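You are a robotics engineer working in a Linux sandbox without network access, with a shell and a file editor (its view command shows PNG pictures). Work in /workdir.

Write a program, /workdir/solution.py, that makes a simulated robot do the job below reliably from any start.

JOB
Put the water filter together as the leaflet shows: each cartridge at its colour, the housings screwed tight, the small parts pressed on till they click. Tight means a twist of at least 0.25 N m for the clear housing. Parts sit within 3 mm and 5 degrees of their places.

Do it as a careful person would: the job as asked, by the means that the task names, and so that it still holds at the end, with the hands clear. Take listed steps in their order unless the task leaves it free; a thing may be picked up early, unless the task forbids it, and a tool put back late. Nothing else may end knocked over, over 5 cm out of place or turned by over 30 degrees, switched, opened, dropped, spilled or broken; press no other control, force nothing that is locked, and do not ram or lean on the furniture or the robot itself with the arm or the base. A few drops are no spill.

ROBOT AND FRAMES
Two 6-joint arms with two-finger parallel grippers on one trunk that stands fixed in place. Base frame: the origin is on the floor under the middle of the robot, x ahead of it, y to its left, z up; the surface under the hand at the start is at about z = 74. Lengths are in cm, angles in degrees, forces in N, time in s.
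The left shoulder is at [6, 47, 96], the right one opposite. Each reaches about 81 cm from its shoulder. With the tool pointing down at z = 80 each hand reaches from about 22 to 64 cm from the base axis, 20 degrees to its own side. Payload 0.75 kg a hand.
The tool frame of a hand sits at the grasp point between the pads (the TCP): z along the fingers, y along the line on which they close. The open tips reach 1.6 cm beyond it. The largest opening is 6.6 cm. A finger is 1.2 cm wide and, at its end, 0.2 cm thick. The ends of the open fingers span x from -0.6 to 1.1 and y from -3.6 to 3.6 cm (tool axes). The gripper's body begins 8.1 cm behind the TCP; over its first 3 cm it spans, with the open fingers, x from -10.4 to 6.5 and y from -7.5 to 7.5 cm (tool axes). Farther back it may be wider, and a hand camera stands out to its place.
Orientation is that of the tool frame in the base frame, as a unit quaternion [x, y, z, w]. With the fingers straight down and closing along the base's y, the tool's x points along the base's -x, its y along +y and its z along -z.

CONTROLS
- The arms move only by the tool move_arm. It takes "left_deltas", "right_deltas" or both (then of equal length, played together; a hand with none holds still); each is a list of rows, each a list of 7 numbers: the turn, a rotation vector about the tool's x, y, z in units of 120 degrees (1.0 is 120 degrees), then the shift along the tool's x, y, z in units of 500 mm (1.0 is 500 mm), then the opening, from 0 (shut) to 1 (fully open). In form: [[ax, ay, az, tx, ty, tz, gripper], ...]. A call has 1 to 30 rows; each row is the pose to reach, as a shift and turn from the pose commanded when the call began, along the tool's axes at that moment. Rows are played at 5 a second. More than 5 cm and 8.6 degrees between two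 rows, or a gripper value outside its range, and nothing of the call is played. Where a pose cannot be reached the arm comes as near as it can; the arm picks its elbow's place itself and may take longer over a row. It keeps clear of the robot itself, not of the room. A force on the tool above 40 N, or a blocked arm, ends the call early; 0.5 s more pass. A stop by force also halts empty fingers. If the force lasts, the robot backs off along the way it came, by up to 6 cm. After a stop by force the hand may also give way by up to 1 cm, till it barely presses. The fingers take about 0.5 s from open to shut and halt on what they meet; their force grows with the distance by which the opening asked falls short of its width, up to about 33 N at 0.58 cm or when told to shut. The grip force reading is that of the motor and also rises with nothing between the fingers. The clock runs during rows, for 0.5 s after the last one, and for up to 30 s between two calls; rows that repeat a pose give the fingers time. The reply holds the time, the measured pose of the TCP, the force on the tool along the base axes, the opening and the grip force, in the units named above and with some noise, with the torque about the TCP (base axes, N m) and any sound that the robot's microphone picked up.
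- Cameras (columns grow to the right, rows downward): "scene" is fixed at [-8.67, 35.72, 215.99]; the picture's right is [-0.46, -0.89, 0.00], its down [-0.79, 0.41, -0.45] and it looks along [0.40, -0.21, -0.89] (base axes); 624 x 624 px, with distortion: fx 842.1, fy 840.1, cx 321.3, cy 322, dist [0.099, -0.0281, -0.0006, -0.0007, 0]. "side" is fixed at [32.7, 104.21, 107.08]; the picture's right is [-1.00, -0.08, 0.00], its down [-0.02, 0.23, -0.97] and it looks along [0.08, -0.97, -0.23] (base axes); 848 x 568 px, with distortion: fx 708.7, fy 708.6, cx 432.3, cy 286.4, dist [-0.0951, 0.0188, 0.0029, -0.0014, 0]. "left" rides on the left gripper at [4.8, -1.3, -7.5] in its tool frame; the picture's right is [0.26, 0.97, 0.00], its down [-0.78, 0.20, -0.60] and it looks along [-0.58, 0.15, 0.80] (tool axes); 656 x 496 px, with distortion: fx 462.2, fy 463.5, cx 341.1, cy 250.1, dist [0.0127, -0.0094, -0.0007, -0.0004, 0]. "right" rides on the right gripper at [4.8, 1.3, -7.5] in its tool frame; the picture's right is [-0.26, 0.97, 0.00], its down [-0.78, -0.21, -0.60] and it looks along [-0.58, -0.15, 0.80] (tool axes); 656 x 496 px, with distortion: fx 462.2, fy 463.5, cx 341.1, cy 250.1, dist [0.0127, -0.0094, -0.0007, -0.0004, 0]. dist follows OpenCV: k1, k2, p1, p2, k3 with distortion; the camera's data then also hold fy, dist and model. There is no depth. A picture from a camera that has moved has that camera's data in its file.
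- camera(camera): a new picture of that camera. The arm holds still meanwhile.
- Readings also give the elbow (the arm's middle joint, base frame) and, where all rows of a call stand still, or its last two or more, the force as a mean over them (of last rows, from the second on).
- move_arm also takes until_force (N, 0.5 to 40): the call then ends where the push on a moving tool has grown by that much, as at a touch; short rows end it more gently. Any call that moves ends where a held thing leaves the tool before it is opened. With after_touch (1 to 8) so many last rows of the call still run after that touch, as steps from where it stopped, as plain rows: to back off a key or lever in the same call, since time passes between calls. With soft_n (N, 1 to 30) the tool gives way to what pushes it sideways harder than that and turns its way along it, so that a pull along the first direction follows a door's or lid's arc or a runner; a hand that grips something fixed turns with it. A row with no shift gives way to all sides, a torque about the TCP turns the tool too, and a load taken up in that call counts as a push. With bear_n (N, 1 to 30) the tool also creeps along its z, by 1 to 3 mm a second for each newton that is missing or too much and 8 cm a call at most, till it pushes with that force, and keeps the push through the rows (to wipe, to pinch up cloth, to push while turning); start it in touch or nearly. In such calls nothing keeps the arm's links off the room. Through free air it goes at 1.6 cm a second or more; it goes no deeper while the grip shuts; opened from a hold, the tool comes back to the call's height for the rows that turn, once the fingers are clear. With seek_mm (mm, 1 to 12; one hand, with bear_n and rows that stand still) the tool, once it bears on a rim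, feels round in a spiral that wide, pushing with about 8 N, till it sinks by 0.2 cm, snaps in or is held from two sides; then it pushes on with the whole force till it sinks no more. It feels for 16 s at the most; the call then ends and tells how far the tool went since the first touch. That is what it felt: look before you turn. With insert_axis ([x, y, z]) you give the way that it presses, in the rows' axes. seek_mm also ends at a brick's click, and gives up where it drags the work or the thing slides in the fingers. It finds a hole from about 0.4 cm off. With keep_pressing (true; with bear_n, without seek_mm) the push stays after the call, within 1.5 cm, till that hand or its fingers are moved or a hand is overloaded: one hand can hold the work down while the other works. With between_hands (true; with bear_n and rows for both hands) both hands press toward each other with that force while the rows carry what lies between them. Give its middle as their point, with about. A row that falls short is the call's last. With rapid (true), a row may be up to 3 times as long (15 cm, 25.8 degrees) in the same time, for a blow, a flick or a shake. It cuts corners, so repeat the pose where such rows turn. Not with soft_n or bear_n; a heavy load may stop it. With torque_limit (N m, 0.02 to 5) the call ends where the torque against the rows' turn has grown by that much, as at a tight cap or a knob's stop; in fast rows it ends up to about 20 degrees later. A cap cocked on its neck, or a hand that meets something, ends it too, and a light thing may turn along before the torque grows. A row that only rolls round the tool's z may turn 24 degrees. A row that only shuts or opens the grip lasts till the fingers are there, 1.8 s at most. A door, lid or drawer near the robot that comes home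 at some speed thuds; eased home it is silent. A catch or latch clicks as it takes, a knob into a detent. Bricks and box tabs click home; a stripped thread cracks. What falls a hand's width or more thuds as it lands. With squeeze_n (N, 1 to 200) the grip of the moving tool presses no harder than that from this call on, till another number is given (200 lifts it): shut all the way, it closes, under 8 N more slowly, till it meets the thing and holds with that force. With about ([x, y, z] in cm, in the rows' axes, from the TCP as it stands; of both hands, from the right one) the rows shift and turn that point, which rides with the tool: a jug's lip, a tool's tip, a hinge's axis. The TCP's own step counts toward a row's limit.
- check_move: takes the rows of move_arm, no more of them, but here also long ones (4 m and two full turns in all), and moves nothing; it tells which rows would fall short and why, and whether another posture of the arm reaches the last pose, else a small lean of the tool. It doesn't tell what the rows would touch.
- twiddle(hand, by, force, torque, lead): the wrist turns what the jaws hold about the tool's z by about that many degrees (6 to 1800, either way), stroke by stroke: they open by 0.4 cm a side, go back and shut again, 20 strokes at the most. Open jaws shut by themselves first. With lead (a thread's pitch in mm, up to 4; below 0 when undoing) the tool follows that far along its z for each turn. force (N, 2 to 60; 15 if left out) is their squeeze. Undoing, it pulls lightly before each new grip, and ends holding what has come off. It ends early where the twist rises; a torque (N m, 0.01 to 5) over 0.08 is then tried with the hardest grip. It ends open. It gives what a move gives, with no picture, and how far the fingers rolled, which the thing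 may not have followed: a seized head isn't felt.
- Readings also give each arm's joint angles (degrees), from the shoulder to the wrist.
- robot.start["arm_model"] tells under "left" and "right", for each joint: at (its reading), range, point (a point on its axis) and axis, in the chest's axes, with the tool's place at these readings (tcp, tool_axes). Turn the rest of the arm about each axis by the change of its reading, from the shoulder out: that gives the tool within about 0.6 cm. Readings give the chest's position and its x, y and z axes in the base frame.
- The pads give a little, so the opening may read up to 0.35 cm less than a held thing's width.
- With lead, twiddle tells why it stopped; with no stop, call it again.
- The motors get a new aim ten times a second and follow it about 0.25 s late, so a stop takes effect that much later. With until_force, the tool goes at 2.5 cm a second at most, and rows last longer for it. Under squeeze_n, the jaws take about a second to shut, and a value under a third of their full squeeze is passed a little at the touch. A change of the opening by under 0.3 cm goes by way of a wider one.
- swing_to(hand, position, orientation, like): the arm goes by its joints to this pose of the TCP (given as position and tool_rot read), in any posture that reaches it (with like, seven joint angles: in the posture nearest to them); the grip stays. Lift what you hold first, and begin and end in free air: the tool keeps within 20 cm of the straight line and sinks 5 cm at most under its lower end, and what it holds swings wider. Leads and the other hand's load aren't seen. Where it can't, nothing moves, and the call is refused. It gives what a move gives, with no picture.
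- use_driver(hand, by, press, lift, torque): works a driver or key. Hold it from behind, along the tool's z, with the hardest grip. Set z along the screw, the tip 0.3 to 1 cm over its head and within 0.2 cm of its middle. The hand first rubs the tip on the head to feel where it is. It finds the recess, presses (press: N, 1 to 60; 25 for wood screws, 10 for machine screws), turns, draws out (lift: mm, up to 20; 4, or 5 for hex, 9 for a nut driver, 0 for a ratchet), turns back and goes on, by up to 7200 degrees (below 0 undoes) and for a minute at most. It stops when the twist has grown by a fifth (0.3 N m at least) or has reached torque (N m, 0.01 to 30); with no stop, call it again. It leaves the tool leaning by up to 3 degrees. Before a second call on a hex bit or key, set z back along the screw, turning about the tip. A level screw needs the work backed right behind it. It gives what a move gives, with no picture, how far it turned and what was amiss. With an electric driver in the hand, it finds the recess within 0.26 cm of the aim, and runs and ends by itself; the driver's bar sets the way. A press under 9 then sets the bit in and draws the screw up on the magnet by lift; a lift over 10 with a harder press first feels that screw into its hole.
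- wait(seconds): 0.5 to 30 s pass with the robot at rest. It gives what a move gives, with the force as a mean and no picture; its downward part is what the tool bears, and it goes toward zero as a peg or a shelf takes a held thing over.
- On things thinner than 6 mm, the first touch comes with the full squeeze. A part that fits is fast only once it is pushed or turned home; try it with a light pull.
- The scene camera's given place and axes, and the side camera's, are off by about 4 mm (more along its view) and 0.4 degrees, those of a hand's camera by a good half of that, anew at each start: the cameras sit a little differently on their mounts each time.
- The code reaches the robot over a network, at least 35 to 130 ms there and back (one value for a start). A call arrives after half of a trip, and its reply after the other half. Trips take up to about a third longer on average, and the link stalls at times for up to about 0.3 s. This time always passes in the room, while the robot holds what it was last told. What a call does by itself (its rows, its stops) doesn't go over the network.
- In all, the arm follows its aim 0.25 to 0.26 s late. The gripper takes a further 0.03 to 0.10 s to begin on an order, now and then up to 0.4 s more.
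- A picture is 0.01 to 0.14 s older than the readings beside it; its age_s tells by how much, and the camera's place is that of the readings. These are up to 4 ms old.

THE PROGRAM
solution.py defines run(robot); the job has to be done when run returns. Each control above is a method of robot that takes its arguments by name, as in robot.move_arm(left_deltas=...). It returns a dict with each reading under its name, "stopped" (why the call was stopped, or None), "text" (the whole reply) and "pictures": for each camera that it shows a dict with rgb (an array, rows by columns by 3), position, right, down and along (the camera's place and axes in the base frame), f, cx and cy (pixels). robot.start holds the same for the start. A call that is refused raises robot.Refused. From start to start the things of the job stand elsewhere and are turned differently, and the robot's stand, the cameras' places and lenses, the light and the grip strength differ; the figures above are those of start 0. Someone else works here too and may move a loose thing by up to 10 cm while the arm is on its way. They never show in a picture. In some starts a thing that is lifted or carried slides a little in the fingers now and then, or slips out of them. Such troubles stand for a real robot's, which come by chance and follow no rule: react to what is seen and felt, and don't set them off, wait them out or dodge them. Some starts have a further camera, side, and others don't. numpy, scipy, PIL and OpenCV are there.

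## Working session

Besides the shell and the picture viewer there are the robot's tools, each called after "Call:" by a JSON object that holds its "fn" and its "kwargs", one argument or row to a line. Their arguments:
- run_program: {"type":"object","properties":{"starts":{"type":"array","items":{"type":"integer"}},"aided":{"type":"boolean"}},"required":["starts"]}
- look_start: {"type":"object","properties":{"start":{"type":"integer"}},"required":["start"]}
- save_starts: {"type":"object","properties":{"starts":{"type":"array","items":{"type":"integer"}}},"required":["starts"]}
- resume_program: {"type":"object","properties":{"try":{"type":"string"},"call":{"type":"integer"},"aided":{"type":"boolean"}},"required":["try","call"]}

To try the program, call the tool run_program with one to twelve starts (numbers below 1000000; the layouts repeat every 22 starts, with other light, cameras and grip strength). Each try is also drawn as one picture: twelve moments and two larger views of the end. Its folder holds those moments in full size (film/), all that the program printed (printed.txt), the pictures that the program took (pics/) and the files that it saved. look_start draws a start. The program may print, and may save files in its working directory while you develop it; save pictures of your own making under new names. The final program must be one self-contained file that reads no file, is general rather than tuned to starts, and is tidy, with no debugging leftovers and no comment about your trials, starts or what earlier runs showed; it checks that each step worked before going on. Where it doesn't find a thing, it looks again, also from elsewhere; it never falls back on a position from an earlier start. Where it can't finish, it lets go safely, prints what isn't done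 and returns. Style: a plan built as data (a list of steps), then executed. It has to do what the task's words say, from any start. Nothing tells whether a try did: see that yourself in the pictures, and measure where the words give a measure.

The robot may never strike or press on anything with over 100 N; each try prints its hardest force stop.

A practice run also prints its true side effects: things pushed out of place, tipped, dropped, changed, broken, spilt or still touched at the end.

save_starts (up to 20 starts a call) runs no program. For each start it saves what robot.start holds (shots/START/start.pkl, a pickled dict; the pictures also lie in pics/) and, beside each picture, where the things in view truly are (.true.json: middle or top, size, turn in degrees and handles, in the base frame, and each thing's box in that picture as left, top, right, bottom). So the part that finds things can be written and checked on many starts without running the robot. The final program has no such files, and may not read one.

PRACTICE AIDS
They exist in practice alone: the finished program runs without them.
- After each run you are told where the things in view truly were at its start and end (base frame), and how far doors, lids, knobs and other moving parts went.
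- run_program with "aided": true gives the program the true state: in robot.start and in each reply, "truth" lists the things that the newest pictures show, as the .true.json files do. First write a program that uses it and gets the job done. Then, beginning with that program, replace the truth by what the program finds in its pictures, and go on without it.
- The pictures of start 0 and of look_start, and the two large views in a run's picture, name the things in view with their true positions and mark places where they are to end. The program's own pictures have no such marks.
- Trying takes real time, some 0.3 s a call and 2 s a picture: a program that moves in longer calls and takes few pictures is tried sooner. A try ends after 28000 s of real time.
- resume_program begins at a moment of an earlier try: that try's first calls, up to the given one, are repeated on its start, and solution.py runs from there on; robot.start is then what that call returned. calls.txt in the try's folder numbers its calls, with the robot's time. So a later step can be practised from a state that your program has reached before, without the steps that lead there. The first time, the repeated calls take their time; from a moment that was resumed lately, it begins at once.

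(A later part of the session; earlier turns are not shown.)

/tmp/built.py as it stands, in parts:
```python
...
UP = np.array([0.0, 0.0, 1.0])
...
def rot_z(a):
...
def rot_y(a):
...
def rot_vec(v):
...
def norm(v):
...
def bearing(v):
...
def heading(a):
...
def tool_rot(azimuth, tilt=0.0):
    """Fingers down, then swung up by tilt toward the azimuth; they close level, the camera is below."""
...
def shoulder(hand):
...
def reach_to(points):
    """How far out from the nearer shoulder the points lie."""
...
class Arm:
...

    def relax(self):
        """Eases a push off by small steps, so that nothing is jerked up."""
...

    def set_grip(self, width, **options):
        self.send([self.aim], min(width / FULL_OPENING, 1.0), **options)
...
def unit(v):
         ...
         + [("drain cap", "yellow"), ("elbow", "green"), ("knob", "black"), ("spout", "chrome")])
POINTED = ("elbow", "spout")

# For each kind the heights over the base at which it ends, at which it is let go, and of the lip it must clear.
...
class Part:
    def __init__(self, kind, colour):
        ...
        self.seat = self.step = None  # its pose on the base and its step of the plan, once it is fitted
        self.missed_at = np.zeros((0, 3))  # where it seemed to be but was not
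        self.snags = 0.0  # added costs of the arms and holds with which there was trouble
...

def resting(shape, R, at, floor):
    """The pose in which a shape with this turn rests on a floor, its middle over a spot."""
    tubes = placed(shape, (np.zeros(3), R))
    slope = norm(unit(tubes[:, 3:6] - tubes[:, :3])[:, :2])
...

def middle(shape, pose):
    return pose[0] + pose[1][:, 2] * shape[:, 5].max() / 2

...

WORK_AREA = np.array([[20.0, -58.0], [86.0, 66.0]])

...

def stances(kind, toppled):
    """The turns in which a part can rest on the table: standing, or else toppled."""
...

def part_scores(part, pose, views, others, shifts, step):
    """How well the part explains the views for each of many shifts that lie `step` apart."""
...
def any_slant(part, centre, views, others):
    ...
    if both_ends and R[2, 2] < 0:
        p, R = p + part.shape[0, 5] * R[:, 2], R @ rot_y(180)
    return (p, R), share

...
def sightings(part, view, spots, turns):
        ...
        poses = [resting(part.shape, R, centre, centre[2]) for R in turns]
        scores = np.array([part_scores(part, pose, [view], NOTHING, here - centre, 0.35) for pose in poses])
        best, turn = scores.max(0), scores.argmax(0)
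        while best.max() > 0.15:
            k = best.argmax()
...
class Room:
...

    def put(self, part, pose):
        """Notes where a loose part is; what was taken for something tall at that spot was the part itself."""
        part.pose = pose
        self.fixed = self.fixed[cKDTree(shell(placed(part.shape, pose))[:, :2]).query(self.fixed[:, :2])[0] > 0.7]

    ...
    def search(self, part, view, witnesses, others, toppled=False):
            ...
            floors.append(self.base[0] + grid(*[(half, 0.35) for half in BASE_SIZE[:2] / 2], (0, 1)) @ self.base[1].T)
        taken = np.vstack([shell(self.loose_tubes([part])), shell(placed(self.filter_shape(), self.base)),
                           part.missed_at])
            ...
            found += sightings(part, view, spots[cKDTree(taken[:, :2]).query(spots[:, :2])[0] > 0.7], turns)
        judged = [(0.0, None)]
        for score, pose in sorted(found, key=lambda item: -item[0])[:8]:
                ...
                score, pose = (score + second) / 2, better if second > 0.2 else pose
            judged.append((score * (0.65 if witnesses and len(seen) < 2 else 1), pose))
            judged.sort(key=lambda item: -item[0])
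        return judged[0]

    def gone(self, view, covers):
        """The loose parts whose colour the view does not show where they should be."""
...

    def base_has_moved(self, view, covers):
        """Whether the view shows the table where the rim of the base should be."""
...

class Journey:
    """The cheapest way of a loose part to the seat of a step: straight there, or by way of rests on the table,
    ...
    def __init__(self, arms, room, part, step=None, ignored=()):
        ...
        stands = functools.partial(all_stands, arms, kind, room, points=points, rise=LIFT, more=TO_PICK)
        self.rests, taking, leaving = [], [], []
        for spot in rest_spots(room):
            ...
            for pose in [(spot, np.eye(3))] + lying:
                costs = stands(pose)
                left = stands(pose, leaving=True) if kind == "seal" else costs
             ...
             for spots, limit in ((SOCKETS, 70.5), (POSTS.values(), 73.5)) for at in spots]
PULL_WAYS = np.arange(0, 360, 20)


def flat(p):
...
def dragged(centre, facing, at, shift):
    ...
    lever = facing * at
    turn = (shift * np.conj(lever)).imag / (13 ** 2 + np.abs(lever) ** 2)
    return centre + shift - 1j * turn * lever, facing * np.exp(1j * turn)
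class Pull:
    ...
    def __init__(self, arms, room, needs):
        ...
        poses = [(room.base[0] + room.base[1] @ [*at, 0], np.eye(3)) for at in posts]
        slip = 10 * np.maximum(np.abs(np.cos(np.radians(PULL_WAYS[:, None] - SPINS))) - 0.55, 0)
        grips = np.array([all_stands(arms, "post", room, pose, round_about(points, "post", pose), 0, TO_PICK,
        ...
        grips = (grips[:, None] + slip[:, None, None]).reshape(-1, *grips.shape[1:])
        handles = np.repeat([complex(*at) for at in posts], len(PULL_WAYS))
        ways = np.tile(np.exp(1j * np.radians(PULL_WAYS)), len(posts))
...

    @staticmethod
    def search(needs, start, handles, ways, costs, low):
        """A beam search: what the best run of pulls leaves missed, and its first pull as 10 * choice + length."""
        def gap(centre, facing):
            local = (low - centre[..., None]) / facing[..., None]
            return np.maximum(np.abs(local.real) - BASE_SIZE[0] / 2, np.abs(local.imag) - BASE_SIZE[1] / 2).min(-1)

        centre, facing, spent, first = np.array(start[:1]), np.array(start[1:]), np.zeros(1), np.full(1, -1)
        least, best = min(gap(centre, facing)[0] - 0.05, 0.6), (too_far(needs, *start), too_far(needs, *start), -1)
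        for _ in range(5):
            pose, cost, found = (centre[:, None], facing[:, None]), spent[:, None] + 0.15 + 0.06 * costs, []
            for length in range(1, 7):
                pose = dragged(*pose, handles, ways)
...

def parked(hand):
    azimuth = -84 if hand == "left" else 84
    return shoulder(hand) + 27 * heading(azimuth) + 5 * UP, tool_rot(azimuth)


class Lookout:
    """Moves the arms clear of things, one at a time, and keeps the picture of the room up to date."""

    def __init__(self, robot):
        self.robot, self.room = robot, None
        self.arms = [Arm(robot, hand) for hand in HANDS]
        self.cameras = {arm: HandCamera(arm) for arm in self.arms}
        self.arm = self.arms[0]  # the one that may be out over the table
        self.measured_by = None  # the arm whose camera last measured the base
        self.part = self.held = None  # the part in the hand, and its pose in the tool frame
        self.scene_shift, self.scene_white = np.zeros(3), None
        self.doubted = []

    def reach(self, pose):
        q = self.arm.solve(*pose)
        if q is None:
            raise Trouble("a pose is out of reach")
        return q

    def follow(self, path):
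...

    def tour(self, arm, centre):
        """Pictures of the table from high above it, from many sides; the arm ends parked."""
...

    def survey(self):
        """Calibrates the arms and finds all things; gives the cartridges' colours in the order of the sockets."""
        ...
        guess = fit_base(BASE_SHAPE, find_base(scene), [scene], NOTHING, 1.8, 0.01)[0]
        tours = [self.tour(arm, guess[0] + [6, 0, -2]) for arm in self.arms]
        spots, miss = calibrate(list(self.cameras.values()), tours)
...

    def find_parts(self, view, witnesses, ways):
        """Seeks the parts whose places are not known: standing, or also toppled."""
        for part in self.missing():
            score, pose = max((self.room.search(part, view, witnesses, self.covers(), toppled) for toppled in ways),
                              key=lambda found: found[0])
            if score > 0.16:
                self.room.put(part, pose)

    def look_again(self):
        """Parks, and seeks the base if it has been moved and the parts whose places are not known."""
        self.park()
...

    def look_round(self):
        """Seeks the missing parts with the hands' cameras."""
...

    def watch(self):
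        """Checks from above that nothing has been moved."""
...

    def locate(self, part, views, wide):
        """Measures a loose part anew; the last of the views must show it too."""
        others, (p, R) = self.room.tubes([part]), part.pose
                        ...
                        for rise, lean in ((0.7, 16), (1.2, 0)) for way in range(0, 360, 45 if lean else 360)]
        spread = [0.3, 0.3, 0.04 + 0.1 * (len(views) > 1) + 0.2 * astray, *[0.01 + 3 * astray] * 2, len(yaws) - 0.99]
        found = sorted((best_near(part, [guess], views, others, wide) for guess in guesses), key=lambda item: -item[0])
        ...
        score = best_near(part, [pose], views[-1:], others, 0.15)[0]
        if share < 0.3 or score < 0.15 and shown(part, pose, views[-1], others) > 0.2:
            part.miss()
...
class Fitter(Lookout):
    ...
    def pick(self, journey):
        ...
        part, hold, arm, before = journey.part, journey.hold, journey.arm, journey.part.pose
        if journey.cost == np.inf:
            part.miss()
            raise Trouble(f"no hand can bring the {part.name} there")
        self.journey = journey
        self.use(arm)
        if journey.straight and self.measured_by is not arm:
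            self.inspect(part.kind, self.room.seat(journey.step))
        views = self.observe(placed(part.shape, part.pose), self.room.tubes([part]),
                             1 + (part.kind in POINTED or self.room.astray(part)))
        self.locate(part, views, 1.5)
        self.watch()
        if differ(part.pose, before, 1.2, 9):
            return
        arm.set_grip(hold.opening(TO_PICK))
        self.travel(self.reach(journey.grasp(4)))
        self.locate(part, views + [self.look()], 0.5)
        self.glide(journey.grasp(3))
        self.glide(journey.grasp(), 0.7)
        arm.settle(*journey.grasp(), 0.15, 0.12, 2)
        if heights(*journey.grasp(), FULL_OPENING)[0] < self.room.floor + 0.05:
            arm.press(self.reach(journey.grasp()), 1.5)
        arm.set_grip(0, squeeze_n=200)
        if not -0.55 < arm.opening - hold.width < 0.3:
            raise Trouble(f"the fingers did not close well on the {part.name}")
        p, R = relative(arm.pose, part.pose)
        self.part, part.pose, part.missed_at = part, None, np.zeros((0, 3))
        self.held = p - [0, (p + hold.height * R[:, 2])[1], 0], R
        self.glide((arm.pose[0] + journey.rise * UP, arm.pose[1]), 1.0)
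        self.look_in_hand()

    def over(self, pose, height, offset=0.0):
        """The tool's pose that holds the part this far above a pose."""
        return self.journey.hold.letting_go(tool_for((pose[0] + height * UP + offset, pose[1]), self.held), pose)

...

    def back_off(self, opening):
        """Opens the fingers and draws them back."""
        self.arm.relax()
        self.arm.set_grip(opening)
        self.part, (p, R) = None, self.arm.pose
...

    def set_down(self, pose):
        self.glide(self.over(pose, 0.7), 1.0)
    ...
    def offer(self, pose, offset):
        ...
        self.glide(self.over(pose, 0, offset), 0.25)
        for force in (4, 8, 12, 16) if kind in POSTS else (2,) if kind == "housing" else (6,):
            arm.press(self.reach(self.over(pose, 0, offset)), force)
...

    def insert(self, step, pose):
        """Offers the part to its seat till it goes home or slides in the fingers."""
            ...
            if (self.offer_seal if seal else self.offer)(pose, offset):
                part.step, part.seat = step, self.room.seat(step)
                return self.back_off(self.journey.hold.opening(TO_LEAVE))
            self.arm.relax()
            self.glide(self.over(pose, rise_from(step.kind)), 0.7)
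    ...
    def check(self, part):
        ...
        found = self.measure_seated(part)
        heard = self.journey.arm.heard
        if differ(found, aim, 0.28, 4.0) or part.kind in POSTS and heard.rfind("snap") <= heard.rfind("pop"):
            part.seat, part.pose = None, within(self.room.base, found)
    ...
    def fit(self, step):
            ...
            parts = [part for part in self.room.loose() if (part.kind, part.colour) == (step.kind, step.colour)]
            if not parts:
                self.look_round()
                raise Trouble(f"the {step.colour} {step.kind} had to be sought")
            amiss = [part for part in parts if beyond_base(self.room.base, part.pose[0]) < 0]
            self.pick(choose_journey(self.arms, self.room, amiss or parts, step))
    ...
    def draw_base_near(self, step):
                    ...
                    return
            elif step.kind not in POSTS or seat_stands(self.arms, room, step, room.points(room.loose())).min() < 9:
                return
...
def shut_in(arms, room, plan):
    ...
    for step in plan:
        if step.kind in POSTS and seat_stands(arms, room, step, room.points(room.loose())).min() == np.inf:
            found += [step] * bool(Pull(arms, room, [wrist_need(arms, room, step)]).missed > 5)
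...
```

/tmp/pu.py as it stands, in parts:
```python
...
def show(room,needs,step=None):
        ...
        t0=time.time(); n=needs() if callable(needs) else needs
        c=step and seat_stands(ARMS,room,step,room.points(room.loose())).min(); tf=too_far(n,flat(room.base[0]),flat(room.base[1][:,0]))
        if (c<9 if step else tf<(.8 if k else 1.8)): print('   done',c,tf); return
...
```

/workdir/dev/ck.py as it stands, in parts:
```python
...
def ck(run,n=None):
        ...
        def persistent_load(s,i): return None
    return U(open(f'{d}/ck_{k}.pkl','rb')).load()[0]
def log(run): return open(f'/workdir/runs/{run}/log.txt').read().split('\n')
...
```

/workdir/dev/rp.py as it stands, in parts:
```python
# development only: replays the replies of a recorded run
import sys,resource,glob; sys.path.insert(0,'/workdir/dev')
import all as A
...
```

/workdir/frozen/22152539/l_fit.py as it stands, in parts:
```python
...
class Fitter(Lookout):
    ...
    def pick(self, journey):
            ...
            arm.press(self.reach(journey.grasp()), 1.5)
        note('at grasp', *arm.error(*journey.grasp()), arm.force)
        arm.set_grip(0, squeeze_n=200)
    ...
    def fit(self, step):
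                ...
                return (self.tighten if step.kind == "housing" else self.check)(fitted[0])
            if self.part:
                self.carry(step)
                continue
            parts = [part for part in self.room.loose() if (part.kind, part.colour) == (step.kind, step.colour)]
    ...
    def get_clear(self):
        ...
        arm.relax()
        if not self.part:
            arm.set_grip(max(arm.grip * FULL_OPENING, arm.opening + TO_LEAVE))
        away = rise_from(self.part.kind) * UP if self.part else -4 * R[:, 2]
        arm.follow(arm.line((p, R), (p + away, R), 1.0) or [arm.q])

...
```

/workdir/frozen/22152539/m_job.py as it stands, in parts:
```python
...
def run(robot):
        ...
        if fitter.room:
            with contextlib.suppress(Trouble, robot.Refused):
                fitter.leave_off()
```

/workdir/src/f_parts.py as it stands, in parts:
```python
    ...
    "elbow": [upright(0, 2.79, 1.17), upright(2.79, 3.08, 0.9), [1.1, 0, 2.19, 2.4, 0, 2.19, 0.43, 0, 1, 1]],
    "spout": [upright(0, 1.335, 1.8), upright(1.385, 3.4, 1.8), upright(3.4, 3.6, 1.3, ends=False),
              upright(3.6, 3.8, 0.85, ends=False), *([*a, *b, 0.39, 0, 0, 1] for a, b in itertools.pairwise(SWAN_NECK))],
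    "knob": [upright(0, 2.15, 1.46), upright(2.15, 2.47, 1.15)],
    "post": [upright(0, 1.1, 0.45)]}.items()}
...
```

```bash
cd /workdir && cat > /tmp/e2.py <<'E'
import sys; sys.path.insert(0,'/workdir/dev')
from ed import *
sub('f','[upright(0, 1.335, 1.8), upright(1.385, 3.4, 1.8),','[upright(1.385, 3.4, 1.8), upright(0, 1.335, 1.8),')
sub('f','''              upright(3.6, 3.8, 0.85, ends=False), *([*a, *b, 0.39, 0, 0, 1] for a, b in itertools.pairwise(SWAN_NECK))],
''','''              upright(3.6, 3.8, 0.85, ends=False)]
    + [[*a, *b, 0.39, 0, 0, 1] for a, b in itertools.pairwise(SWAN_NECK)],
''')
between('b','    def relax(self):','    def set_grip','''    def relax(self, force=0.0):
        """Eases a push off by small steps, so that nothing is jerked up, till it presses down with this force."""
        self.way = np.sign(self.lead(self.q, -UP)) * [0, 0.6, 0.6, 0, 0.6, 0]
        self.send(self.arc(self.aim, self.aim_for(self.q, self.way) + self.lead(self.q, -force * UP), 0.5, 1.0))

    def clicked(self):
        """Whether a part was heard to click home, and not to come off since."""
        return self.heard.rfind("snap") > self.heard.rfind("pop")

''')
sub('f','''POINTED = ("elbow", "spout")
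''','''POINTED = ("elbow", "spout")  # the kinds that are not round
FLAT_TOPPED = ("end cap", "housing", "drain cap", "elbow", "knob")  # those that can stand upside down
''')
between('f','        self.missed_at = ','\n\ndef resting','''        self.strayed = False  # whether it has been lost and found again since it was last held
        self.missed_at = []  # where it seemed to be but was not
        self.snags = 0.0  # added costs of the arms and holds with which there was trouble

    def miss(self):
        self.missed_at.append(middle(self.shape, self.pose))
        self.pose = None
        return Trouble(f"the {self.name} is not where it was")
''')
sub('f','''def middle(shape, pose):
''','''def upside_down(shape, pose):
    return pose[0] + pose[1][:, 2] * shape[:, 5].max(), pose[1] @ rot_vec([180, 0, 0])


def middle(shape, pose):
''')
sub('g','WORK_AREA = np.array([[20.0, -58.0], [86.0, 66.0]])','WORK_AREA = np.array([[20.0, -82.0], [86.0, 66.0]])')
between('g','def stances(','def part_scores','''def lying(kind):
    """The turns in which a part can lie on its side, but for its direction."""
    pitches = {"seal": (), "end cap": (34, 126), "spout": (94,)}.get(kind, (90,))
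    rolls = {"elbow": (-100, 180, 100), "spout": (-90, 90)}.get(kind, (0,))
    return [rot_y(pitch) @ rot_z(roll) for pitch in pitches for roll in rolls]


def stances(kind, toppled):
    """The turns in which a part can rest on the table: standing, and if need be also toppled."""
    standing = [rot_z(yaw) for yaw in (range(0, 360, 15) if kind in POINTED else [0])]
    sideways = [rot_z(yaw) @ R for R in lying(kind) for yaw in range(0, 360, 10 if kind == "spout" else 15)]
    return standing + (sideways + [R @ rot_y(180) for R in standing if kind in FLAT_TOPPED]) * toppled


''')
sub('g','''        p, R = p + part.shape[0, 5] * R[:, 2], R @ rot_y(180)
    return (p, R), share''','''        p, R = upside_down(part.shape, (p, R))
    return (p, R), share''')
sub('g','''        scores = np.array([part_scores(part, pose, [view], NOTHING, here - centre, 0.35) for pose in poses])
''','''        scores = np.array([part_scores(part, pose, [view], NOTHING, here - centre, 0.35)
                           * (0.94 + 0.06 * pose[1][2, 2]) for pose in poses])
''')
between('h','        taken = np.vstack([shell(self.loose','        judged = [(0.0','''        taken = cKDTree(shell(self.tubes([part]))[:, :2])
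        clutter = cKDTree(self.fixed[self.fixed[:, 2] > self.floor + 3, :2])
        others, found = np.vstack([others, self.tubes([part])]), []
        if part.colour == "chrome":
            view = without_known(view, shell(others))
        for spots in floors:
            spots = spots[(reach_to(spots) < 81) & (toppled | (spots[:, 0] > 23) & (np.abs(spots[:, 1]) < 58))]
            for spot in part.missed_at:
                spots = spots[norm((spots - spot)[:, :2]) > 2.7]
            found += sightings(part, view, spots[taken.query(spots[:, :2])[0] > 0.7], stances(part.kind, toppled))
''')
sub('h','''            judged.append((score * (0.65 if witnesses and len(seen) < 2 else 1), pose))
''','''            score *= 0.65 if witnesses and len(seen) < 2 else 1
            judged.append((score * (0.5 if clutter.query(middle(part.shape, pose)[:2])[0] < 0.7 else 1), pose))
''')
between('h','    def gone(self','    def base_has_moved','''    def presence(self, part, view, covers, least):
        """How much of a loose part's colour a view shows at its place; 1 if less than this share is in sight."""
        others, shifts = np.vstack([covers, self.tubes([part])]), grid((0.6, 0.3), (0.6, 0.3), (0, 1))
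        if shown(part, part.pose, view, others) < least:
            return 1.0
        return colour_scores(view, placed(part.shape, part.pose), others, shifts, COLOURS[part.colour]).max()

    def gone(self, view, covers):
        return [part for part in self.loose() if self.presence(part, view, covers, 0.6) < 0.3]

''')
sub('j','''class Journey:''','''def seat_cost(arms, room, step):
    """How hard it is for the best hand and hold to get at the seat of a step, loose parts aside."""
    return (seat_stands(arms, room, step, room.points(room.loose())) + [hold.cost for hold in holds(step.kind)]).min()


class Journey:''')
between('j','        self.rests, taking, leaving = [], [], []','                costs = stands(pose)','''        upness = part.pose[1][2, 2]
        turns = [part.pose[1]] * bool(abs(upness) < 0.85) + lying(kind) * bool(upness < -0.3)
        self.rests, taking, leaving = [], [], []
        for spot in rest_spots(room):
            for pose in [(spot, np.eye(3))] + [resting(part.shape, rot_z(yaw) @ R, spot, room.floor)
                                               for R in turns for yaw in range(0, 360, 45)]:
''')
between('j','        slip = 10 * np.maximum','        handles = np.repeat','''        grips = np.array([self.efforts(arms, room.base, pose[0]) + [hold.cost for hold in holds("post")]
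                          + all_stands(arms, "post", room, pose, round_about(points, "post", pose), 0, TO_PICK,
                                       every=True) for pose in poses])
        grips = grips.reshape(-1, *grips.shape[2:])
''')
sub('j','''    @staticmethod
    def search(''','''    @staticmethod
    def efforts(arms, base, post):
        """The costs of pulling at a post, by way, arm and spin: the pads slip along their faces,
        and an arm is weak across its reach."""
        ways = np.exp(1j * np.radians(PULL_WAYS))
        force = DRAG / np.hypot(1, (ways * np.conj(flat(post - base[0]))).imag / GYRATION)
        across = np.array([force * (ways * np.conj(flat(unit(post - shoulder(arm.hand))))).imag for arm in arms]).T
        slip = 10 * np.maximum(np.abs(np.cos(np.radians(PULL_WAYS[:, None] - SPINS))) - 0.55, 0)
        return slip[:, None, None] + 0.6 * np.maximum(np.abs(across) - 6, 0)[..., None, None] ** 2

    @staticmethod
    def search(''')
sub('j','PULL_WAYS = np.arange(0, 360, 20)\n','''PULL_WAYS = np.arange(0, 360, 20)
DRAG, GYRATION = 19.0, 13.0  # the base's friction on the table, and how far from its middle that acts
''')
sub('j','(13 ** 2 + np.abs','(GYRATION ** 2 + np.abs')

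between('k','def parked(hand):','class Lookout','''def parked(hand):
    azimuth = -84 if hand == "left" else 84
    return shoulder(hand) + 27 * heading(azimuth) + 5 * UP, tool_rot(azimuth)


def poses_facing(hand, centre):
    """Poses high above the table from which the hand's camera sees a spot from many sides."""
    side = 1 if hand == "left" else -1
    for out, aside, z, roll in TOUR:
        p = shoulder(hand) + out * heading(bearing(centre - shoulder(hand)) + side * aside)
        p[2] = z
        d = centre - p
        tilt = np.clip(54 + np.degrees(np.arctan2(d[2], norm(d[:2]) + 7)), 0, 50)
        yield p, tool_rot(bearing(d) - 9 * side, tilt) @ rot_vec(side * roll * np.array([-0.58, 0.15 * side, 0.8]))


def poses_all_round(hand):
    """Poses from which the hand's camera sees the table all round its shoulder."""
    bearings = np.arange(-75, 51, 25) * (1 if hand == "left" else -1)
    return [(shoulder(hand) + out * heading(way) + 5 * UP, tool_rot(way, tilt))
            for out, tilt, ways in ((19, -8, bearings), (36, 0, bearings[::-1])) for way in ways]


''')
between('k','    def tour(self','    def survey','''    def tour(self, arm, poses):
        """Pictures from poses high above the table; the arm ends parked."""
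        views = []
        for q in itertools.starmap(arm.solve, poses):
            if q is not None:
                arm.follow(arm.arc(arm.q, q), rest=1)
                views.append(self.cameras[arm].snap())
        arm.follow(arm.arc(arm.q, arm.solve(*parked(arm.hand))))
        arm.swing(*parked(arm.hand))
        return views

''')
sub('k','self.tour(arm, guess[0] + [6, 0, -2])','self.tour(arm, poses_facing(arm.hand, guess[0] + [6, 0, -2]))')
between('k','    def find_parts','    def look_again','''    def find_parts(self, view, witnesses, ways):
        """Seeks the parts whose places are not known: standing, or also toppled."""
        for part in self.missing():
            score, pose = max((self.room.search(part, view, witnesses, self.covers(), toppled) for toppled in ways),
                              key=lambda found: found[0])
            note('found', part.name, score, pose and (pose[0], pose[1][:, 2], bearing(pose[1][:, 0])))
            if score > 0.16 + 0.12 * len(part.missed_at):
                self.room.put(part, pose, strayed=any(ways))

''')
between('k','    def look_round','    def watch','''    def look_round(self, part):
        """Seeks a part with the hands' cameras: round the base, and then all round each shoulder."""
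        best = (0.0, None)
        for arm, poses in ([(arm, poses_facing(arm.hand, self.room.base[0] * [0.8, 1, 1])) for arm in self.arms]
                           + [(arm, poses_all_round(arm.hand)) for arm in self.arms]):
            if best[0] < 0.42:
                self.use(arm)
                self.park()
                views = self.tour(arm, poses)
                for view in views:
                    self.cameras[arm].place(view)
                for view, toppled in itertools.product(views, (False, True)):
                    witnesses = [other for other in views if other is not view]
                    best = max(best, self.room.search(part, view, witnesses, NOTHING, toppled), key=lambda f: f[0])
                note('sought', part.name, best[0], best[1] and (best[1][0], best[1][1][:, 2]))
        if best[0] < 0.16:
            part.missed_at = []
            raise Trouble(f"the {part.name} is not found")
        self.room.put(part, best[1], strayed=True)

''')
sub('h','''    def put(self, part, pose):''','''    def put(self, part, pose, strayed=False):''')
sub('h','''        part.pose = pose
        self.fixed''','''        part.pose, part.strayed = pose, strayed
        self.fixed''')
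sub('k','''    def locate(self, part, views, wide):
        """Measures a loose part anew; the last of the views must show it too."""''','''    def locate(self, part, views, wide, least=0.3):
        """Measures a loose part anew and tells if it is there; the last of the views must show it too."""''')
sub('k','''        spread = [0.3, 0.3, 0.04''','''        if part.strayed and part.kind in FLAT_TOPPED and abs(R[2, 2]) > 0.85 and wide > 1:
            guesses += [upside_down(part.shape, guess) for guess in guesses[:len(yaws)]]
        spread = [0.3, 0.3, 0.04''')
between('k','        if share < 0.3 or score < 0.15 and',None,'''        if share < least or score < 0.15 and shown(part, pose, views[-1], others) > 0.2:
            return False
        part.pose = pose
        return True

    def examine(self, part):
        """Pictures by which a loose part is measured anew: from two sides, unless one leaves no doubt."""
        tubes, others = placed(part.shape, part.pose), self.room.tubes([part])
        plain = not (part.strayed or part.kind in POINTED or self.room.astray(part))
        for count, least in [(1, 0.4)] * plain + [(2, 0.3)]:
            views = self.observe(tubes, others, count)
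            if self.locate(part, views, 1.5, least):
                return views
        raise part.miss()
''')

between('l','        if journey.cost == np.inf:','        self.glide(journey.grasp(3))','''        self.journey = journey
        if journey.cost == np.inf:
            self.use(min(self.arms, key=lambda near: norm(shoulder(near.hand) - part.pose[0])))
            self.examine(part)
            raise Trouble(f"no hand can bring the {part.name} there")
        self.use(arm)
        if journey.straight and self.measured_by is not arm:
            self.inspect(part.kind, self.room.seat(journey.step))
        views = self.examine(part)
        self.watch()
        if differ(part.pose, before, 1.2, 9):
            return
        self.close_on(journey, views)
        seat = journey.step and within(self.room.base, self.room.seat(journey.step))
        if seat and part.kind in POSTS and not differ(within(arm.pose, self.held), seat, 0.35, 4):
            if self.press_home(seat, 0.0):
                return self.leave_seated(journey.step)
        if beyond_base(self.room.base, before[0]) < 0:
            self.measured_by = None
        self.glide((arm.pose[0] + journey.rise * UP, arm.pose[1]), 1.0)
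        self.look_in_hand()

    def close_on(self, journey, views):
        """Brings the fingers round the part, which the views show, and closes them."""
        part, hold, arm = journey.part, journey.hold, journey.arm
        arm.set_grip(hold.opening(TO_PICK))
        self.travel(self.reach(journey.grasp(4)))
        if not self.locate(part, views + [self.look()], 0.5):
            raise part.miss()
''')
between('l',"        note('at grasp'",'    def over(','''        presence = self.room.presence(part, self.look(), NOTHING, 0.15)
        note('at grasp', *arm.error(*journey.grasp()), arm.force, presence)
        if presence < 0.12:
            raise part.miss()
        arm.heard = ""
        arm.set_grip(0, squeeze_n=200)
        note('closed', arm.opening, hold.width, *arm.error(*journey.grasp()))
        if not -0.55 < arm.opening - hold.width < 0.3:
            raise Trouble(f"the fingers did not close well on the {part.name}")
        p, R = relative(arm.pose, part.pose)
        self.part, part.pose, part.missed_at = part, None, []
        self.held = p - [0, (p + hold.height * R[:, 2])[1], 0], R

''')
sub('l','''    def back_off(self, opening):
        """Opens the fingers and draws them back."""
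        self.arm.relax()
''','''    def back_off(self, opening, force=0.0):
        """Opens the fingers, still pressing down with this force, and draws them back."""
        self.arm.relax(force)
''')
sub('l','''    def set_down(self''','''    def leave_seated(self, step):
        self.part.step, self.part.seat = step, self.room.seat(step)
        self.back_off(self.journey.hold.opening(TO_LEAVE), 2.5 * (step.kind in POSTS))

    def set_down(self''')
between('l','        for force in (4, 8, 12, 16)','    def insert','''        return self.press_home(pose, offset)

    def press_home(self, pose, offset):
        """Presses the part down on its seat, a small part till it clicks; tells if it is home."""
        kind, arm = self.part.kind, self.arm
        for force in (4, 8, 12, 16) if kind in POSTS else (2,) if kind == "housing" else (6,):
            arm.press(self.reach(self.over(pose, 0, offset)), force)
            note('press', force, within(arm.pose, self.held)[0] - pose[0], arm.force, arm.heard)
            if arm.clicked():
                return True
        self.look_in_hand(clear=False)
        note('home?', within(arm.pose, self.held)[0] - pose[0], within(arm.pose, self.held)[1][:, 2])
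        return kind not in POSTS and not differ(within(arm.pose, self.held), pose, 0.45, 8)

''')
sub('l','''                part.step, part.seat = step, self.room.seat(step)
                return self.back_off(self.journey.hold.opening(TO_LEAVE))
''','''                return self.leave_seated(step)
''')
sub('l','''        heard = self.journey.arm.heard
        if differ(found, aim, 0.28, 4.0) or part.kind in POSTS and heard.rfind("snap") <= heard.rfind("pop"):''',
'''        if differ(found, aim, 0.28, 4.0) or part.kind in POSTS and not self.journey.arm.clicked():''')
between('l','            if not parts:','            amiss =','''            if not parts:
                self.look_round(next(part for part in self.missing() if (part.kind, part.colour) == step[:2]))
                continue
''')
sub('l','''            elif step.kind not in POSTS or seat_stands(self.arms, room, step, room.points(room.loose())).min() < 9:''',
'''            elif step.kind not in POSTS or seat_cost(self.arms, room, step) < 10:''')
sub('m','seat_stands(arms, room, step, room.points(room.loose())).min() == np.inf','seat_cost(arms, room, step) == np.inf')
sub('m','tries=8','tries=12')
E
python /tmp/e2.py && sed -i 's/tries=8/tries=12/' dev/live.py && python dev/build.py /tmp/built.py; cat dev/rp.py; sed -n 1,75p src/d_calib.py
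```

```text
unused: set()
unused methods: []
2303 lines -> /tmp/built.py
# development only: replays the replies of a recorded run
import sys,resource,glob; sys.path.insert(0,'/workdir/dev')
import all as A
from all import *
class Replay:
    class Refused(Exception): pass
    def __init__(s,run,n=0):
        s.d=glob.glob(f'/workdir/runs/{run}')[0]; s.f=open(s.d+'/calls.pkl','rb'); s.n=-1; s.files={c:sorted(glob.glob(f'{s.d}/pics/*_{c}*.png'),key=lambda p:int(p.split('/')[-1].split('_')[0])) for c in ('left','right','scene','side')}; s.start=s.next('start')
        while s.n<n: s.next(None,False)
    def next(s,name,load=True):
        k,kw,o=pickle.load(s.f); s.n+=1; assert name in(k,None),(k,name,s.n)
        for c,d in o.get('pictures',{}).items():
            p=s.files[c].pop(0)
            if load: d['rgb']=cv2.imread(p)[...,::-1].copy()
        return o
    def __getattr__(s,name): return lambda **kw: s.next(name)
def fmt(x):
    if isinstance(x,(float,np.floating)): return f'{x:.2f}'
    if isinstance(x,np.ndarray): return '['+' '.join(fmt(v) for v in x)+']'
    if isinstance(x,(tuple,list)): return '('+' '.join(fmt(v) for v in x)+')'
    return str(x)
def mem(): return resource.getrusage(0).ru_maxrss//1000
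def loud(): A.note=lambda *a: print(mem(),f'{time.process_time():.0f}s',*map(fmt,a),flush=True)
def scene_of(run,n,f):
    d=json.load(open(glob.glob(f'/workdir/runs/{run}/pics/{n:03d}_scene.json')[0])); return d
if __name__=='__main__':
    loud(); r=Replay(sys.argv[1]); f=Fitter(r); print(mem())
    for nm in ('calibrate','track_features','find_base','fit_base','find_leaflet'):
        def w(g,nm=nm):
            def h(*a,**k):
                o=g(*a,**k); print('  ',nm,mem()); return o
            return h
        setattr(A,nm,w(getattr(A,nm)))
    print(f.survey(),mem())


# ---------------------------------------------------------------- hand cameras and calibration

# Cuts through a finger in the tool frame: z, from x, to x, and its inner and outer face beyond half the opening.
FINGER = np.array([[1.64, -0.19, 0.79, 0.0, 0.27], [-2.0, -1.44, 1.56, 0.34, 1.73],
                   [-3.6, -2.0, 2.1, 0.45, 2.4], [-4.8, -2.4, 2.8, 0.45, 2.9], [-8.1, -2.4, 2.8, 0.45, 3.0]])


def finger_corners(opening, side):
    """Corners of one finger in the tool frame, indexed by cut, edge (-x, +x) and face (inner, outer)."""
    return np.array([[[(x, side * (opening / 2 + y), cut[0]) for y in cut[3:]] for x in cut[1:3]] for cut in FINGER])


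def moved_by(pose, x):
    """A pose shifted by x[:3] and turned by x[3:], both along its parent's axes."""
    return pose[0] + x[:3], rot_vec(x[3:6]) @ pose[1]


class HandCamera:
    """The camera on one gripper: where it is said to sit in the tool frame, and where it truly does."""

    def __init__(self, arm):
        self.arm = arm
        self.said = self.mount = self.white = None

    def snap(self):
        view = View(self.arm.robot.camera(camera=self.arm.hand)["pictures"][self.arm.hand])
        view.opening, view.q, view.as_read = self.arm.opening, self.arm.q, (view.p, view.R)
        return view

    def look(self):
        view = self.snap()
        self.read_joints(view)
        self.place(view)
        return view

    def read_joints(self, view):
        """The joint readings at the moment of the picture."""
        R = view.as_read[1] @ self.said[1].T
        q = inverse(self.arm.hand, view.as_read[0] - R @ self.said[0], R)
        if np.abs(q - view.q).max() < 3:
            view.q = q

    def place(self, view):
        """Gives the view its true pose and masks the fingers."""
        p, R = view.tool = forward(self.arm.hand, view.q + self.arm.offset)
        view.p, view.R, view.white = p + R @ self.mount[0], R @ self.mount[1], self.white
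        hidden = np.zeros(view.clear.shape, np.uint8)
        for side in (-1, 1):
            for front, back in itertools.pairwise(finger_corners(view.opening, side)):
                pixels = view.project(p + np.linspace(front, back, 5).reshape(-1, 3) @ R.T)
                cv2.fillConvexPoly(hidden, cv2.convexHull(pixels.round().astype(np.int32)), 1)
        view.clear = 1 - cv2.dilate(hidden, np.ones((7, 7), np.uint8)).astype(np.float32)

    def find_fingers(self, views):
        """Finds the mount from the outline of the open fingers, which stands still while the room changes."""
        tools = [forward(self.arm.hand, view.q) for view in views]
        self.said = (np.mean([R.T @ (v.as_read[0] - p) for v, (p, R) in zip(views, tools)], 0),
                     Rotation.from_matrix([R.T @ v.as_read[1] for v, (_, R) in zip(views, tools)]).mean().as_matrix())
        view = copy.copy(views[0])
        self.white = view.white
        image = (np.mean([v.rgb for v in views], 0) / view.white).astype(np.float32)
        points, tangents = [], []
        for side in (-1, 1):
            c = finger_corners(view.opening, side)
            for a, b, low, high in ((c[0, 0, 0], c[0, 1, 0], 0.2, 0.8), (c[0, 0, 0], c[1, 0, 0], 0.06, 0.9),
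                                    (c[0, 1, 1], c[1, 1, 1], 0.08, 0.7)):
                points += [a + (b - a) * t for t in np.linspace(low, high, 12)]
                tangents += [b - a] * 12
        points, tangents, x = np.array(points), np.array(tangents), np.zeros(6)

        def pixels_at(x):
            view.p, view.R = moved_by(self.said, x)
            return view.project(points)
```

```bash
cd /workdir && cat > /tmp/e3.py <<'E'
import sys; sys.path.insert(0,'/workdir/dev')
from ed import *
between('f','    def miss(self):','\n\ndef resting','''    def lose(self):
        self.pose = None
        return Trouble(f"the {self.name} is not where it was")
''')
sub('k','''        raise part.miss()
''','''        part.missed_at.append(middle(part.shape, part.pose))
        raise part.lose()
''')
sub('l','raise part.miss()','raise part.lose()',2)
sub('k','''                for view, toppled in itertools.product(views, (False, True)):
                    witnesses = [other for other in views if other is not view]
                    best = max(best, self.room.search(part, view, witnesses, NOTHING, toppled), key=lambda f: f[0])
''','''                covers = np.vstack([arm_tubes(other) for other in self.arms if other is not arm])
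                for view, toppled in itertools.product(views, (False, True)):
                    witnesses = [other for other in views if other is not view]
                    best = max(best, self.room.search(part, view, witnesses, covers, toppled), key=lambda f: f[0])
''')
sub('m','''            with contextlib.suppress(Trouble, robot.Refused):
                fitter.leave_off()''','''            with contextlib.suppress(Trouble):
                persist(fitter, fitter.leave_off, 4)''')
sub('l','''            if self.part:
                self.carry()
        self.park()''','''            if not self.part:
                return self.park()
            self.carry()
        raise Trouble("the part does not get to the table")''')
E
python /tmp/e3.py
python - <<'E'
s=open('/workdir/dev/ck.py').read()
s=s.replace("""    return U(open(f'{d}/ck_{k}.pkl','rb')).load()[0]""","""    f=U(open(f'{d}/ck_{k}.pkl','rb')).load()[0]
    for p in f.room.parts:
        p.shape=SHAPES[p.kind]
        if not hasattr(p,'strayed'): p.strayed=False; p.missed_at=[]; p.snags=0.
    return f""")
open('/workdir/dev/ck.py','w').write(s)
s=open('/tmp/pu.py').read()
s=s.replace("seat_stands(ARMS,room,step,room.points(room.loose())).min()","seat_cost(ARMS,room,step)").replace("c<9","c<10")
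open('/workdir/dev/pu.py','w').write(s)
s=open('/workdir/dev/rp.py').read()
s=s.replace("""        k,kw,o=pickle.load(s.f); s.n+=1; assert name in(k,None),(k,name,s.n)
        for c,d in o.get('pictures',{}).items():
            p=s.files[c].pop(0)
            if load: d['rgb']=cv2.imread(p)[...,::-1].copy()
        return o""","""        at=s.f.tell(); k,kw,o=pickle.load(s.f)
        if name=='swing_to' and k!=name: s.f.seek(at); return s.last
        s.n+=1
        for c,d in o.get('pictures',{}).items():
            p=s.files[c].pop(0)
            if load: d['rgb']=cv2.imread(p)[...,::-1].copy()
        if name=='move_arm' and k=='camera': return s.next(name,load)
        assert name in(k,None),(k,name,s.n)
        if k!='camera': s.last=o
        return o""")
open('/workdir/dev/rp.py','w').write(s)
E
(dev/py dev/pu.py 029_start68 029_start69 029_start71 > /tmp/o1.txt 2>&1 &) ; dev/py dev/pu.py 029_start77 029_start78 029_start80 029_start82 029_start67; sleep 20; cat /tmp/o1.txt
```

```text
029_start77
   None 2.7 -> 0.0 left (0.8, -4.8) 26 az 20 [-2.3   1.93  0.  ] [63.23 17.92 77.98] -97 ['black cartridge', 'yellow drain cap'] 0.6s
   done None 0.0
  early []
   elbow   done 0.09897377369729418 0.0
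   drain cap   done 0.007730339978856001 0.0
   knob   done 0.0639683269920227 0.0
   spout   done 1.5679772427725711 0.0
029_start78
   None 3.1 -> 0.0 left (0.8, -4.8) 34 az 0 [-2.    3.46  0.  ] [59.99 10.16 78.08] -97 ['black cartridge', 'yellow drain cap'] 0.5s
   done None 0.0
  early []
   elbow   done 0.10436230865636928 0.0
   drain cap   done 0.0069447138157975085 0.0
   knob   done 0.007808876075118268 0.0
   spout   done 0.9960341560791581 0.0
029_start80
   None 3.7 -> 0.0 right (0.8, -4.8) 26 az -20 [-3.06 -2.57  0.  ] [ 57.91 -14.08  77.76] -88 ['clear housing', 'yellow drain cap', 'green elbow'] 0.7s
   done None 0.0
  early []
   elbow   done 0.16351887485425215 0.0
   drain cap   done 0.007319822789952339 0.0
   knob   done 0.031890419399572864 0.0
   spout   done 0.4956898541576552 0.0
029_start82
   None 1.8 -> 0.0 left (-15.0, -4.6) 34 az 0 [-1.    1.73  0.  ] [58.33 -7.6  77.53] -95 [] 0.7s
   done None 0.0
  early []
   elbow   done 0.10465495448965012 0.0
   drain cap   done 0.024055732394439134 0.0
   knob   done 0.010434855550267047 0.0
   spout   done 0.5147816548638456 0.0
029_start67
   done None 0.0
  early []
   elbow   done 0.09628862269719775 0.0
   drain cap   done 0.02067333154521169 0.0
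   knob   done 0.010331539961974275 0.0
   spout   done 0.48818408439134375 0.0
029_start68
   done None 0.0
  early []
   elbow   done 5.258281780176189 0.7587745205735033
   drain cap   inf 11.2 -> 0.0 left (13.5, -4.0) 34 az -40 [-3.   5.2  0. ] [59.39 13.45 77.66] 101 [] 1.2s
   inf 8.9 -> 2.1 left (13.5, -4.0) 10 az 20 [-3.   5.2  0. ] [58.13 18.57 77.66] 108 [] 1.4s
   done 3.5747943365754145 0.0
   knob   done 0.05170432182156447 0.0
   spout   done 0.5967373364901114 0.0
029_start69
   done None 0.0
  early []
   elbow   done 4.203350663844945 0.0
   drain cap   inf 7.9 -> 0.0 left (13.5, 3.0) 26 az -110 [-5.64  2.05  0.  ] [56.67 13.54 77.43] 100 [] 1.3s
   done 6.036695895355395 0.4650789503383166
   knob   done 0.05376755228506305 0.0
   spout   done 0.5916314829235253 0.0
029_start71
   done None 1.3321787319275906
  early []
   elbow   inf 2.7 -> 0.0 right (-15.0, -4.6) 61 az 50 [-3.  0.  0.] [60.31 12.3  78.04] 85 [] 1.4s
   done 3.0741595241348154 0.0
   drain cap   inf 9.3 -> 0.0 left (13.5, 3.0) 26 az -100 [-4.7   1.71  0.  ] [57.84 14.44 78.04] 94 [] 1.5s
   inf 3.2 -> 0.0 left (13.5, 3.0) 26 az -130 [-2.82  1.03  0.  ] [56.21 15.86 78.04] 99 [] 1.8s
   done 5.39495188885499 0.0
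   knob   done 0.06430975098252524 0.0
   spout   done 0.5985671221417335 0.0
```

```bash
cd /workdir && cat > /tmp/sv.py <<'E'
from rp import *
import re
for run in sys.argv[1:]:
    out=[]; A.note=lambda *a: out.append(a)
    t0=time.process_time(); r=Replay(run); f=Fitter(r); f.survey()
    old=[l for l in open(r.d+'/log.txt') if 'found chrome' in l][0]
    print(run,[' '.join(map(fmt,a[2:])) for a in out if a[0]=='found' and 'spout' in a[1]],'| old',old[24:].strip(),'min',min(round(a[2],2) for a in out if a[0]=='found'),len(f.room.fixed),len(ck0(run).room.fixed) if 0 else '',round(time.process_time()-t0),flush=True)
    f.robot=None
    for a in f.arms: a.robot=None
    pickle.dump(f.room,open(f'/workdir/keep/room_{run.split("start")[1]}.pkl','wb'))
E
(dev/py /tmp/sv.py 029_start67 029_start68 029_start69 029_start70 029_start71 028_start44 028_start46 028_start50 028_start51 028_start52 > /tmp/o1.txt 2>&1 &) ; dev/py /tmp/sv.py 029_start77 029_start78 029_start80 029_start82 029_start85 028_start53 028_start54 028_start57 028_start59 028_start61; sleep 15; cat /tmp/o1.txt
```

```text
029_start77 ['0.33 ([48.10 -47.20 74.38] [0.00 0.00 1.00] 180.00)'] | old 0.39 ([29.77 0.12 74.38] [0.00 0.00 1.00] -105.00) min 0.33 3918  12
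029_start78 ['0.32 ([61.22 -26.92 74.48] [0.00 0.00 1.00] -90.00)'] | old 0.35 ([61.22 -26.98 74.48] [0.00 0.00 1.00] -90.00) min 0.32 7707  13
029_start67 ['0.31 ([47.07 -36.90 74.27] [0.00 0.00 1.00] 150.00)'] | old 0.18 ([47.05 -37.30 74.27] [0.00 0.00 1.00] 150.00) min 0.31 11470  14
Traceback (most recent call last):
  File "/tmp/sv.py", line 5, in <module>
    t0=time.process_time(); r=Replay(run); f=Fitter(r); f.survey()
                                                        ~~~~~~~~^^
  File "/workdir/src/k_work.py", line 114, in survey
    views, scene = tours[0][::2] + tours[1][::2], self.scene()
                                                  ~~~~~~~~~~^^
  File "/workdir/src/k_work.py", line 81, in scene
    view = View(self.robot.camera(camera="scene")["pictures"]["scene"])
                ~~~~~~~~~~~~~~~~~~~~~~~~~~~~~~~~~~~~~~~~~~~~~^^^^^^^^^
KeyError: 'scene'Traceback (most recent call last):
  File "/tmp/sv.py", line 5, in <module>
    t0=time.process_time(); r=Replay(run); f=Fitter(r); f.survey()
                                                        ~~~~~~~~^^
  File "/workdir/src/k_work.py", line 114, in survey
    views, scene = tours[0][::2] + tours[1][::2], self.scene()
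                                                  ~~~~~~~~~~^^
  File "/workdir/src/k_work.py", line 81, in scene
    view = View(self.robot.camera(camera="scene")["pictures"]["scene"])
                ~~~~~~~~~~~~~~~~~~~~~~~~~~~~~~~~~~~~~~~~~~~~~^^^^^^^^^
KeyError: 'scene'
```

```bash
cd /workdir && cat > /tmp/pr.py <<'E'
from ck import *
D=collections.defaultdict(list)
for d in sorted(glob.glob('/workdir/runs/029_*')):
    run=d.split('/')[-1]; L=log(run)
    for i,l in enumerate(L):
        if ' closed ' in l:
            nx=[k for k in L[i+1:i+6] if 'in hand' in k or 'TROUBLE' in k]
            if not nx or 'TROUBLE' in nx[0] or nx[0].split()[-1]!='1': continue
            v=loadw(run,int(nx[0].split()[0])); part=Part(*[(k,c) for k,c in PARTS if f'{c} {k}'==v.part][0]); pose=within(v.tool,v.held)
            D[v.part].append((colour_scores(v,placed(part.shape,pose),NOTHING,grid((.6,.3),(.6,.3),(0,1)),COLOURS[part.colour]).max(),shown(part,pose,v,NOTHING)))
for k,a in D.items(): a=np.array(a); print(k,len(a),np.sort(a[:,0])[:5],np.sort(a[:,1])[[0,len(a)//2]])
E
dev/py /tmp/pr.py
```

```text
red seal 38 [0.85 0.92 0.93 0.94 0.94] [0.75 0.82]
black cartridge 12 [0.72 0.93 0.95 0.96 0.97] [0.68 0.76]
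orange cartridge 13 [0.63 0.82 0.86 0.94 0.95] [0.56 0.74]
white cartridge 9 [0.47 0.47 0.53 0.83 0.85] [0.69 0.76]
blue end cap 27 [0.67 0.84 0.85 0.86 0.86] [0.79 0.9 ]
clear housing 37 [0.96 0.97 0.97 0.97 0.99] [0.51 0.72]
green elbow 15 [0.78 0.79 0.82 0.85 0.86] [0.84 0.89]
yellow drain cap 10 [0.59 0.69 0.69 0.71 0.76] [0.78 0.85]
black knob 7 [0.64 0.75 0.75 0.75 0.77] [0.86 0.89]
chrome spout 7 [0.64 0.64 0.65 0.69 0.7 ] [0.39 0.43]
```

```bash
cd /workdir && cat > dev/sv.py <<'E'
# development only: the survey of a recorded run, up to the search for the parts
from rp import *
def peek(r):
    at=r.f.tell(); k,kw,o=pickle.load(r.f); r.f.seek(at); return k,kw,o
def tour(f,arm,poses):
    r=f.robot; views=[]; moved=False
    while True:
        k,kw,o=peek(r)
        if k=='move_arm' and arm.hand+'_deltas' in kw or k=='swing_to' and kw['hand']==arm.hand: arm.read(r.next(k)); moved=True
        elif k=='camera' and kw['camera']==arm.hand:
            v=f.cameras[arm].snap()
            if moved: views.append(v)
        else: return views
Lookout.tour=tour
class Stop(Exception): pass
def surveyed(run):
    r=Replay(run); f=Fitter(r); old=Lookout.find_parts; got=[]
    def grab(s,view,wit,ways): got.extend([view,wit]); raise Stop
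    Lookout.find_parts=grab
    try: f.survey()
    except Stop: pass
    Lookout.find_parts=old; f.robot=None
    for a in f.arms: a.robot=None
    for v in [got[0]]+got[1]:
        for k in ('tones','hues','tints','grain'): v.__dict__.pop(k,None)
        v.clear=v.clear.astype(np.uint8)
    return f,*got
def load(start):
    f,v,w=pickle.load(open(f'/workdir/keep/sv_{start}.pkl','rb'))
    for x in [v]+w: x.clear=x.clear.astype(np.float32)
    f.room.parts=[Part(*k) for k in PARTS]
    return f,v,w
if __name__=='__main__':
    for run in sys.argv[1:]: pickle.dump(surveyed(run),open(f'/workdir/keep/sv_{run.split("start")[1]}.pkl','wb'))
E
(dev/py dev/sv.py 029_start67 029_start68 029_start69 029_start70 029_start71 028_start44 028_start46 028_start50 028_start51 028_start52 > /tmp/o1.txt 2>&1 &) ; dev/py dev/sv.py 029_start77 029_start78 029_start80 029_start82 029_start85 028_start53 028_start54 028_start57 028_start59 028_start61; sleep 10; cat /tmp/o1.txt; ls keep; df -h /workdir | tail -1; ls shots | head -3; python -c "
import json;d=json.load(open('/workdir/shots/11/pics/000_scene.true.json'));print(str(d)[:900])"
```

```text
room_0.pkl
room_1.pkl
room_11.pkl
room_2.pkl
room_4.pkl
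room_67.pkl
room_77.pkl
room_78.pkl
room_8.pkl
room_9.pkl
src_029
sv_44.pkl
sv_46.pkl
sv_50.pkl
sv_51.pkl
sv_52.pkl
sv_53.pkl
sv_54.pkl
sv_57.pkl
sv_59.pkl
sv_61.pkl
sv_67.pkl
sv_68.pkl
sv_69.pkl
sv_70.pkl
sv_71.pkl
sv_77.pkl
sv_78.pkl
sv_80.pkl
sv_82.pkl
sv_85.pkl
/dev/vda        252G  6.5G   75G   8% /
0
1
10
{'time_s': 0.0, 'things': [{'name': 'filter base', 'centre': [65.7, 15.9, 76.7], 'size': [35.0, 14.0, 5.4], 'yaw': -94.0, 'tilt': 0, 'foot_top_z': [74.0, 79.4], 'box': [219, 351, 419, 495]}, {'name': 'red seal', 'centre': [44.7, 51.8, 75.8], 'size': [5.9, 5.9, 0.4], 'yaw': 77.0, 'tilt': 0, 'foot_top_z': [75.6, 76.0], 'box': [520, 367, 554, 398]}, {'name': 'sediment cartridge', 'centre': [37.8, 31.0, 77.9], 'size': [3.9, 3.9, 7.8], 'yaw': 67.0, 'tilt': 0, 'foot_top_z': [74.0, 81.8], 'box': [438, 296, 461, 321]}, {'name': 'blue end cap', 'centre': [43.2, 8.0, 75.1], 'size': [3.4, 3.4, 2.3], 'yaw': 89.0, 'tilt': 0, 'foot_top_z': [74.0, 76.3], 'box': [312, 288, 329, 305]}, {'name': 'red seal', 'centre': [53.4, 49.8, 75.8], 'size': [5.9, 5.9, 0.4], 'yaw': 77.0, 'tilt': 0, 'foot_top_z': [75.6, 76.0], 'box': [495, 406, 529, 439]}, {'name': 'carbon cartridge', 'centre': [57.9, 37.9, 77.9], 'size
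```

```bash
cd /workdir && cat > /tmp/ss.py <<'E'
from sv import *
import sv
def truth(s,name):
    for c in ('scene','side','left','right'):
        for k in (s%22,s%22+22):
            try: d=json.load(open(f'/workdir/shots/{k}/pics/000_{c}.true.json'))
            except FileNotFoundError: continue
            for t in d['things']:
                if name in t['name']: return t
OLD=np.array([upright(0,3.41,1.77)]+[[*a,*b,.39,0,0,1] for a,b in itertools.pairwise(SWAN_NECK)],float)
if __name__=='__main__':
  for s in map(int,sys.argv[1:]):
    f,v,w=load(s); room=f.room; sp=room.parts[-1]; A.note=lambda *a:0
    room.parts=room.parts[:-1]; f.find_parts(v,w,[False]); room.parts.append(sp); t=truth(s,'spout'); o=f'{s} true {t["centre"][:2]} {t["yaw"]}'
    for S in (OLD,SHAPES['spout']):
        sp.shape=S; sp.missed_at=[]; o+=' ||'
        for k in range(2):
            sc,pose=room.search(sp,v,w,f.covers(),False)
            if pose is None: break
            o+=f' {sc:.2f} {"OK " if norm(pose[0][:2]+2.3*pose[1][:2,0]-t["centre"][:2])<2.5 else "bad"}'; sp.missed_at.append(pose[0])
    print(o,flush=True)
E
(dev/py /tmp/ss.py 67 68 69 70 71 44 46 50 51 52 > /tmp/o1.txt 2>&1 &) ; dev/py /tmp/ss.py 77 78 80 82 85 53 54 57 59 61; sleep 10; cat /tmp/o1.txt
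```

```text
Traceback (most recent call last):
  File "/tmp/ss.py", line 1, in <module>
    from sv import *
  File "/tmp/sv.py", line 5, in <module>
    t0=time.process_time(); r=Replay(run); f=Fitter(r); f.survey()
                              ~~~~~~^^^^^
  File "/workdir/dev/rp.py", line 8, in __init__
    s.d=glob.glob(f'/workdir/runs/{run}')[0]; s.f=open(s.d+'/calls.pkl','rb'); s.n=-1; s.files={c:sorted(glob.glob(f'{s.d}/pics/*_{c}*.png'),key=lambda p:int(p.split('/')[-1].split('_')[0])) for c in ('left','right','scene','side')}; s.start=s.next('start')
        ~~~~~~~~~~~~~~~~~~~~~~~~~~~~~~~~~^^^
IndexError: list index out of rangeTraceback (most recent call last):
  File "/tmp/ss.py", line 1, in <module>
    from sv import *
  File "/tmp/sv.py", line 5, in <module>
    t0=time.process_time(); r=Replay(run); f=Fitter(r); f.survey()
                              ~~~~~~^^^^^
  File "/workdir/dev/rp.py", line 8, in __init__
    s.d=glob.glob(f'/workdir/runs/{run}')[0]; s.f=open(s.d+'/calls.pkl','rb'); s.n=-1; s.files={c:sorted(glob.glob(f'{s.d}/pics/*_{c}*.png'),key=lambda p:int(p.split('/')[-1].split('_')[0])) for c in ('left','right','scene','side')}; s.start=s.next('start')
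        ~~~~~~~~~~~~~~~~~~~~~~~~~~~~~~~~~^^^
IndexError: list index out of range
```

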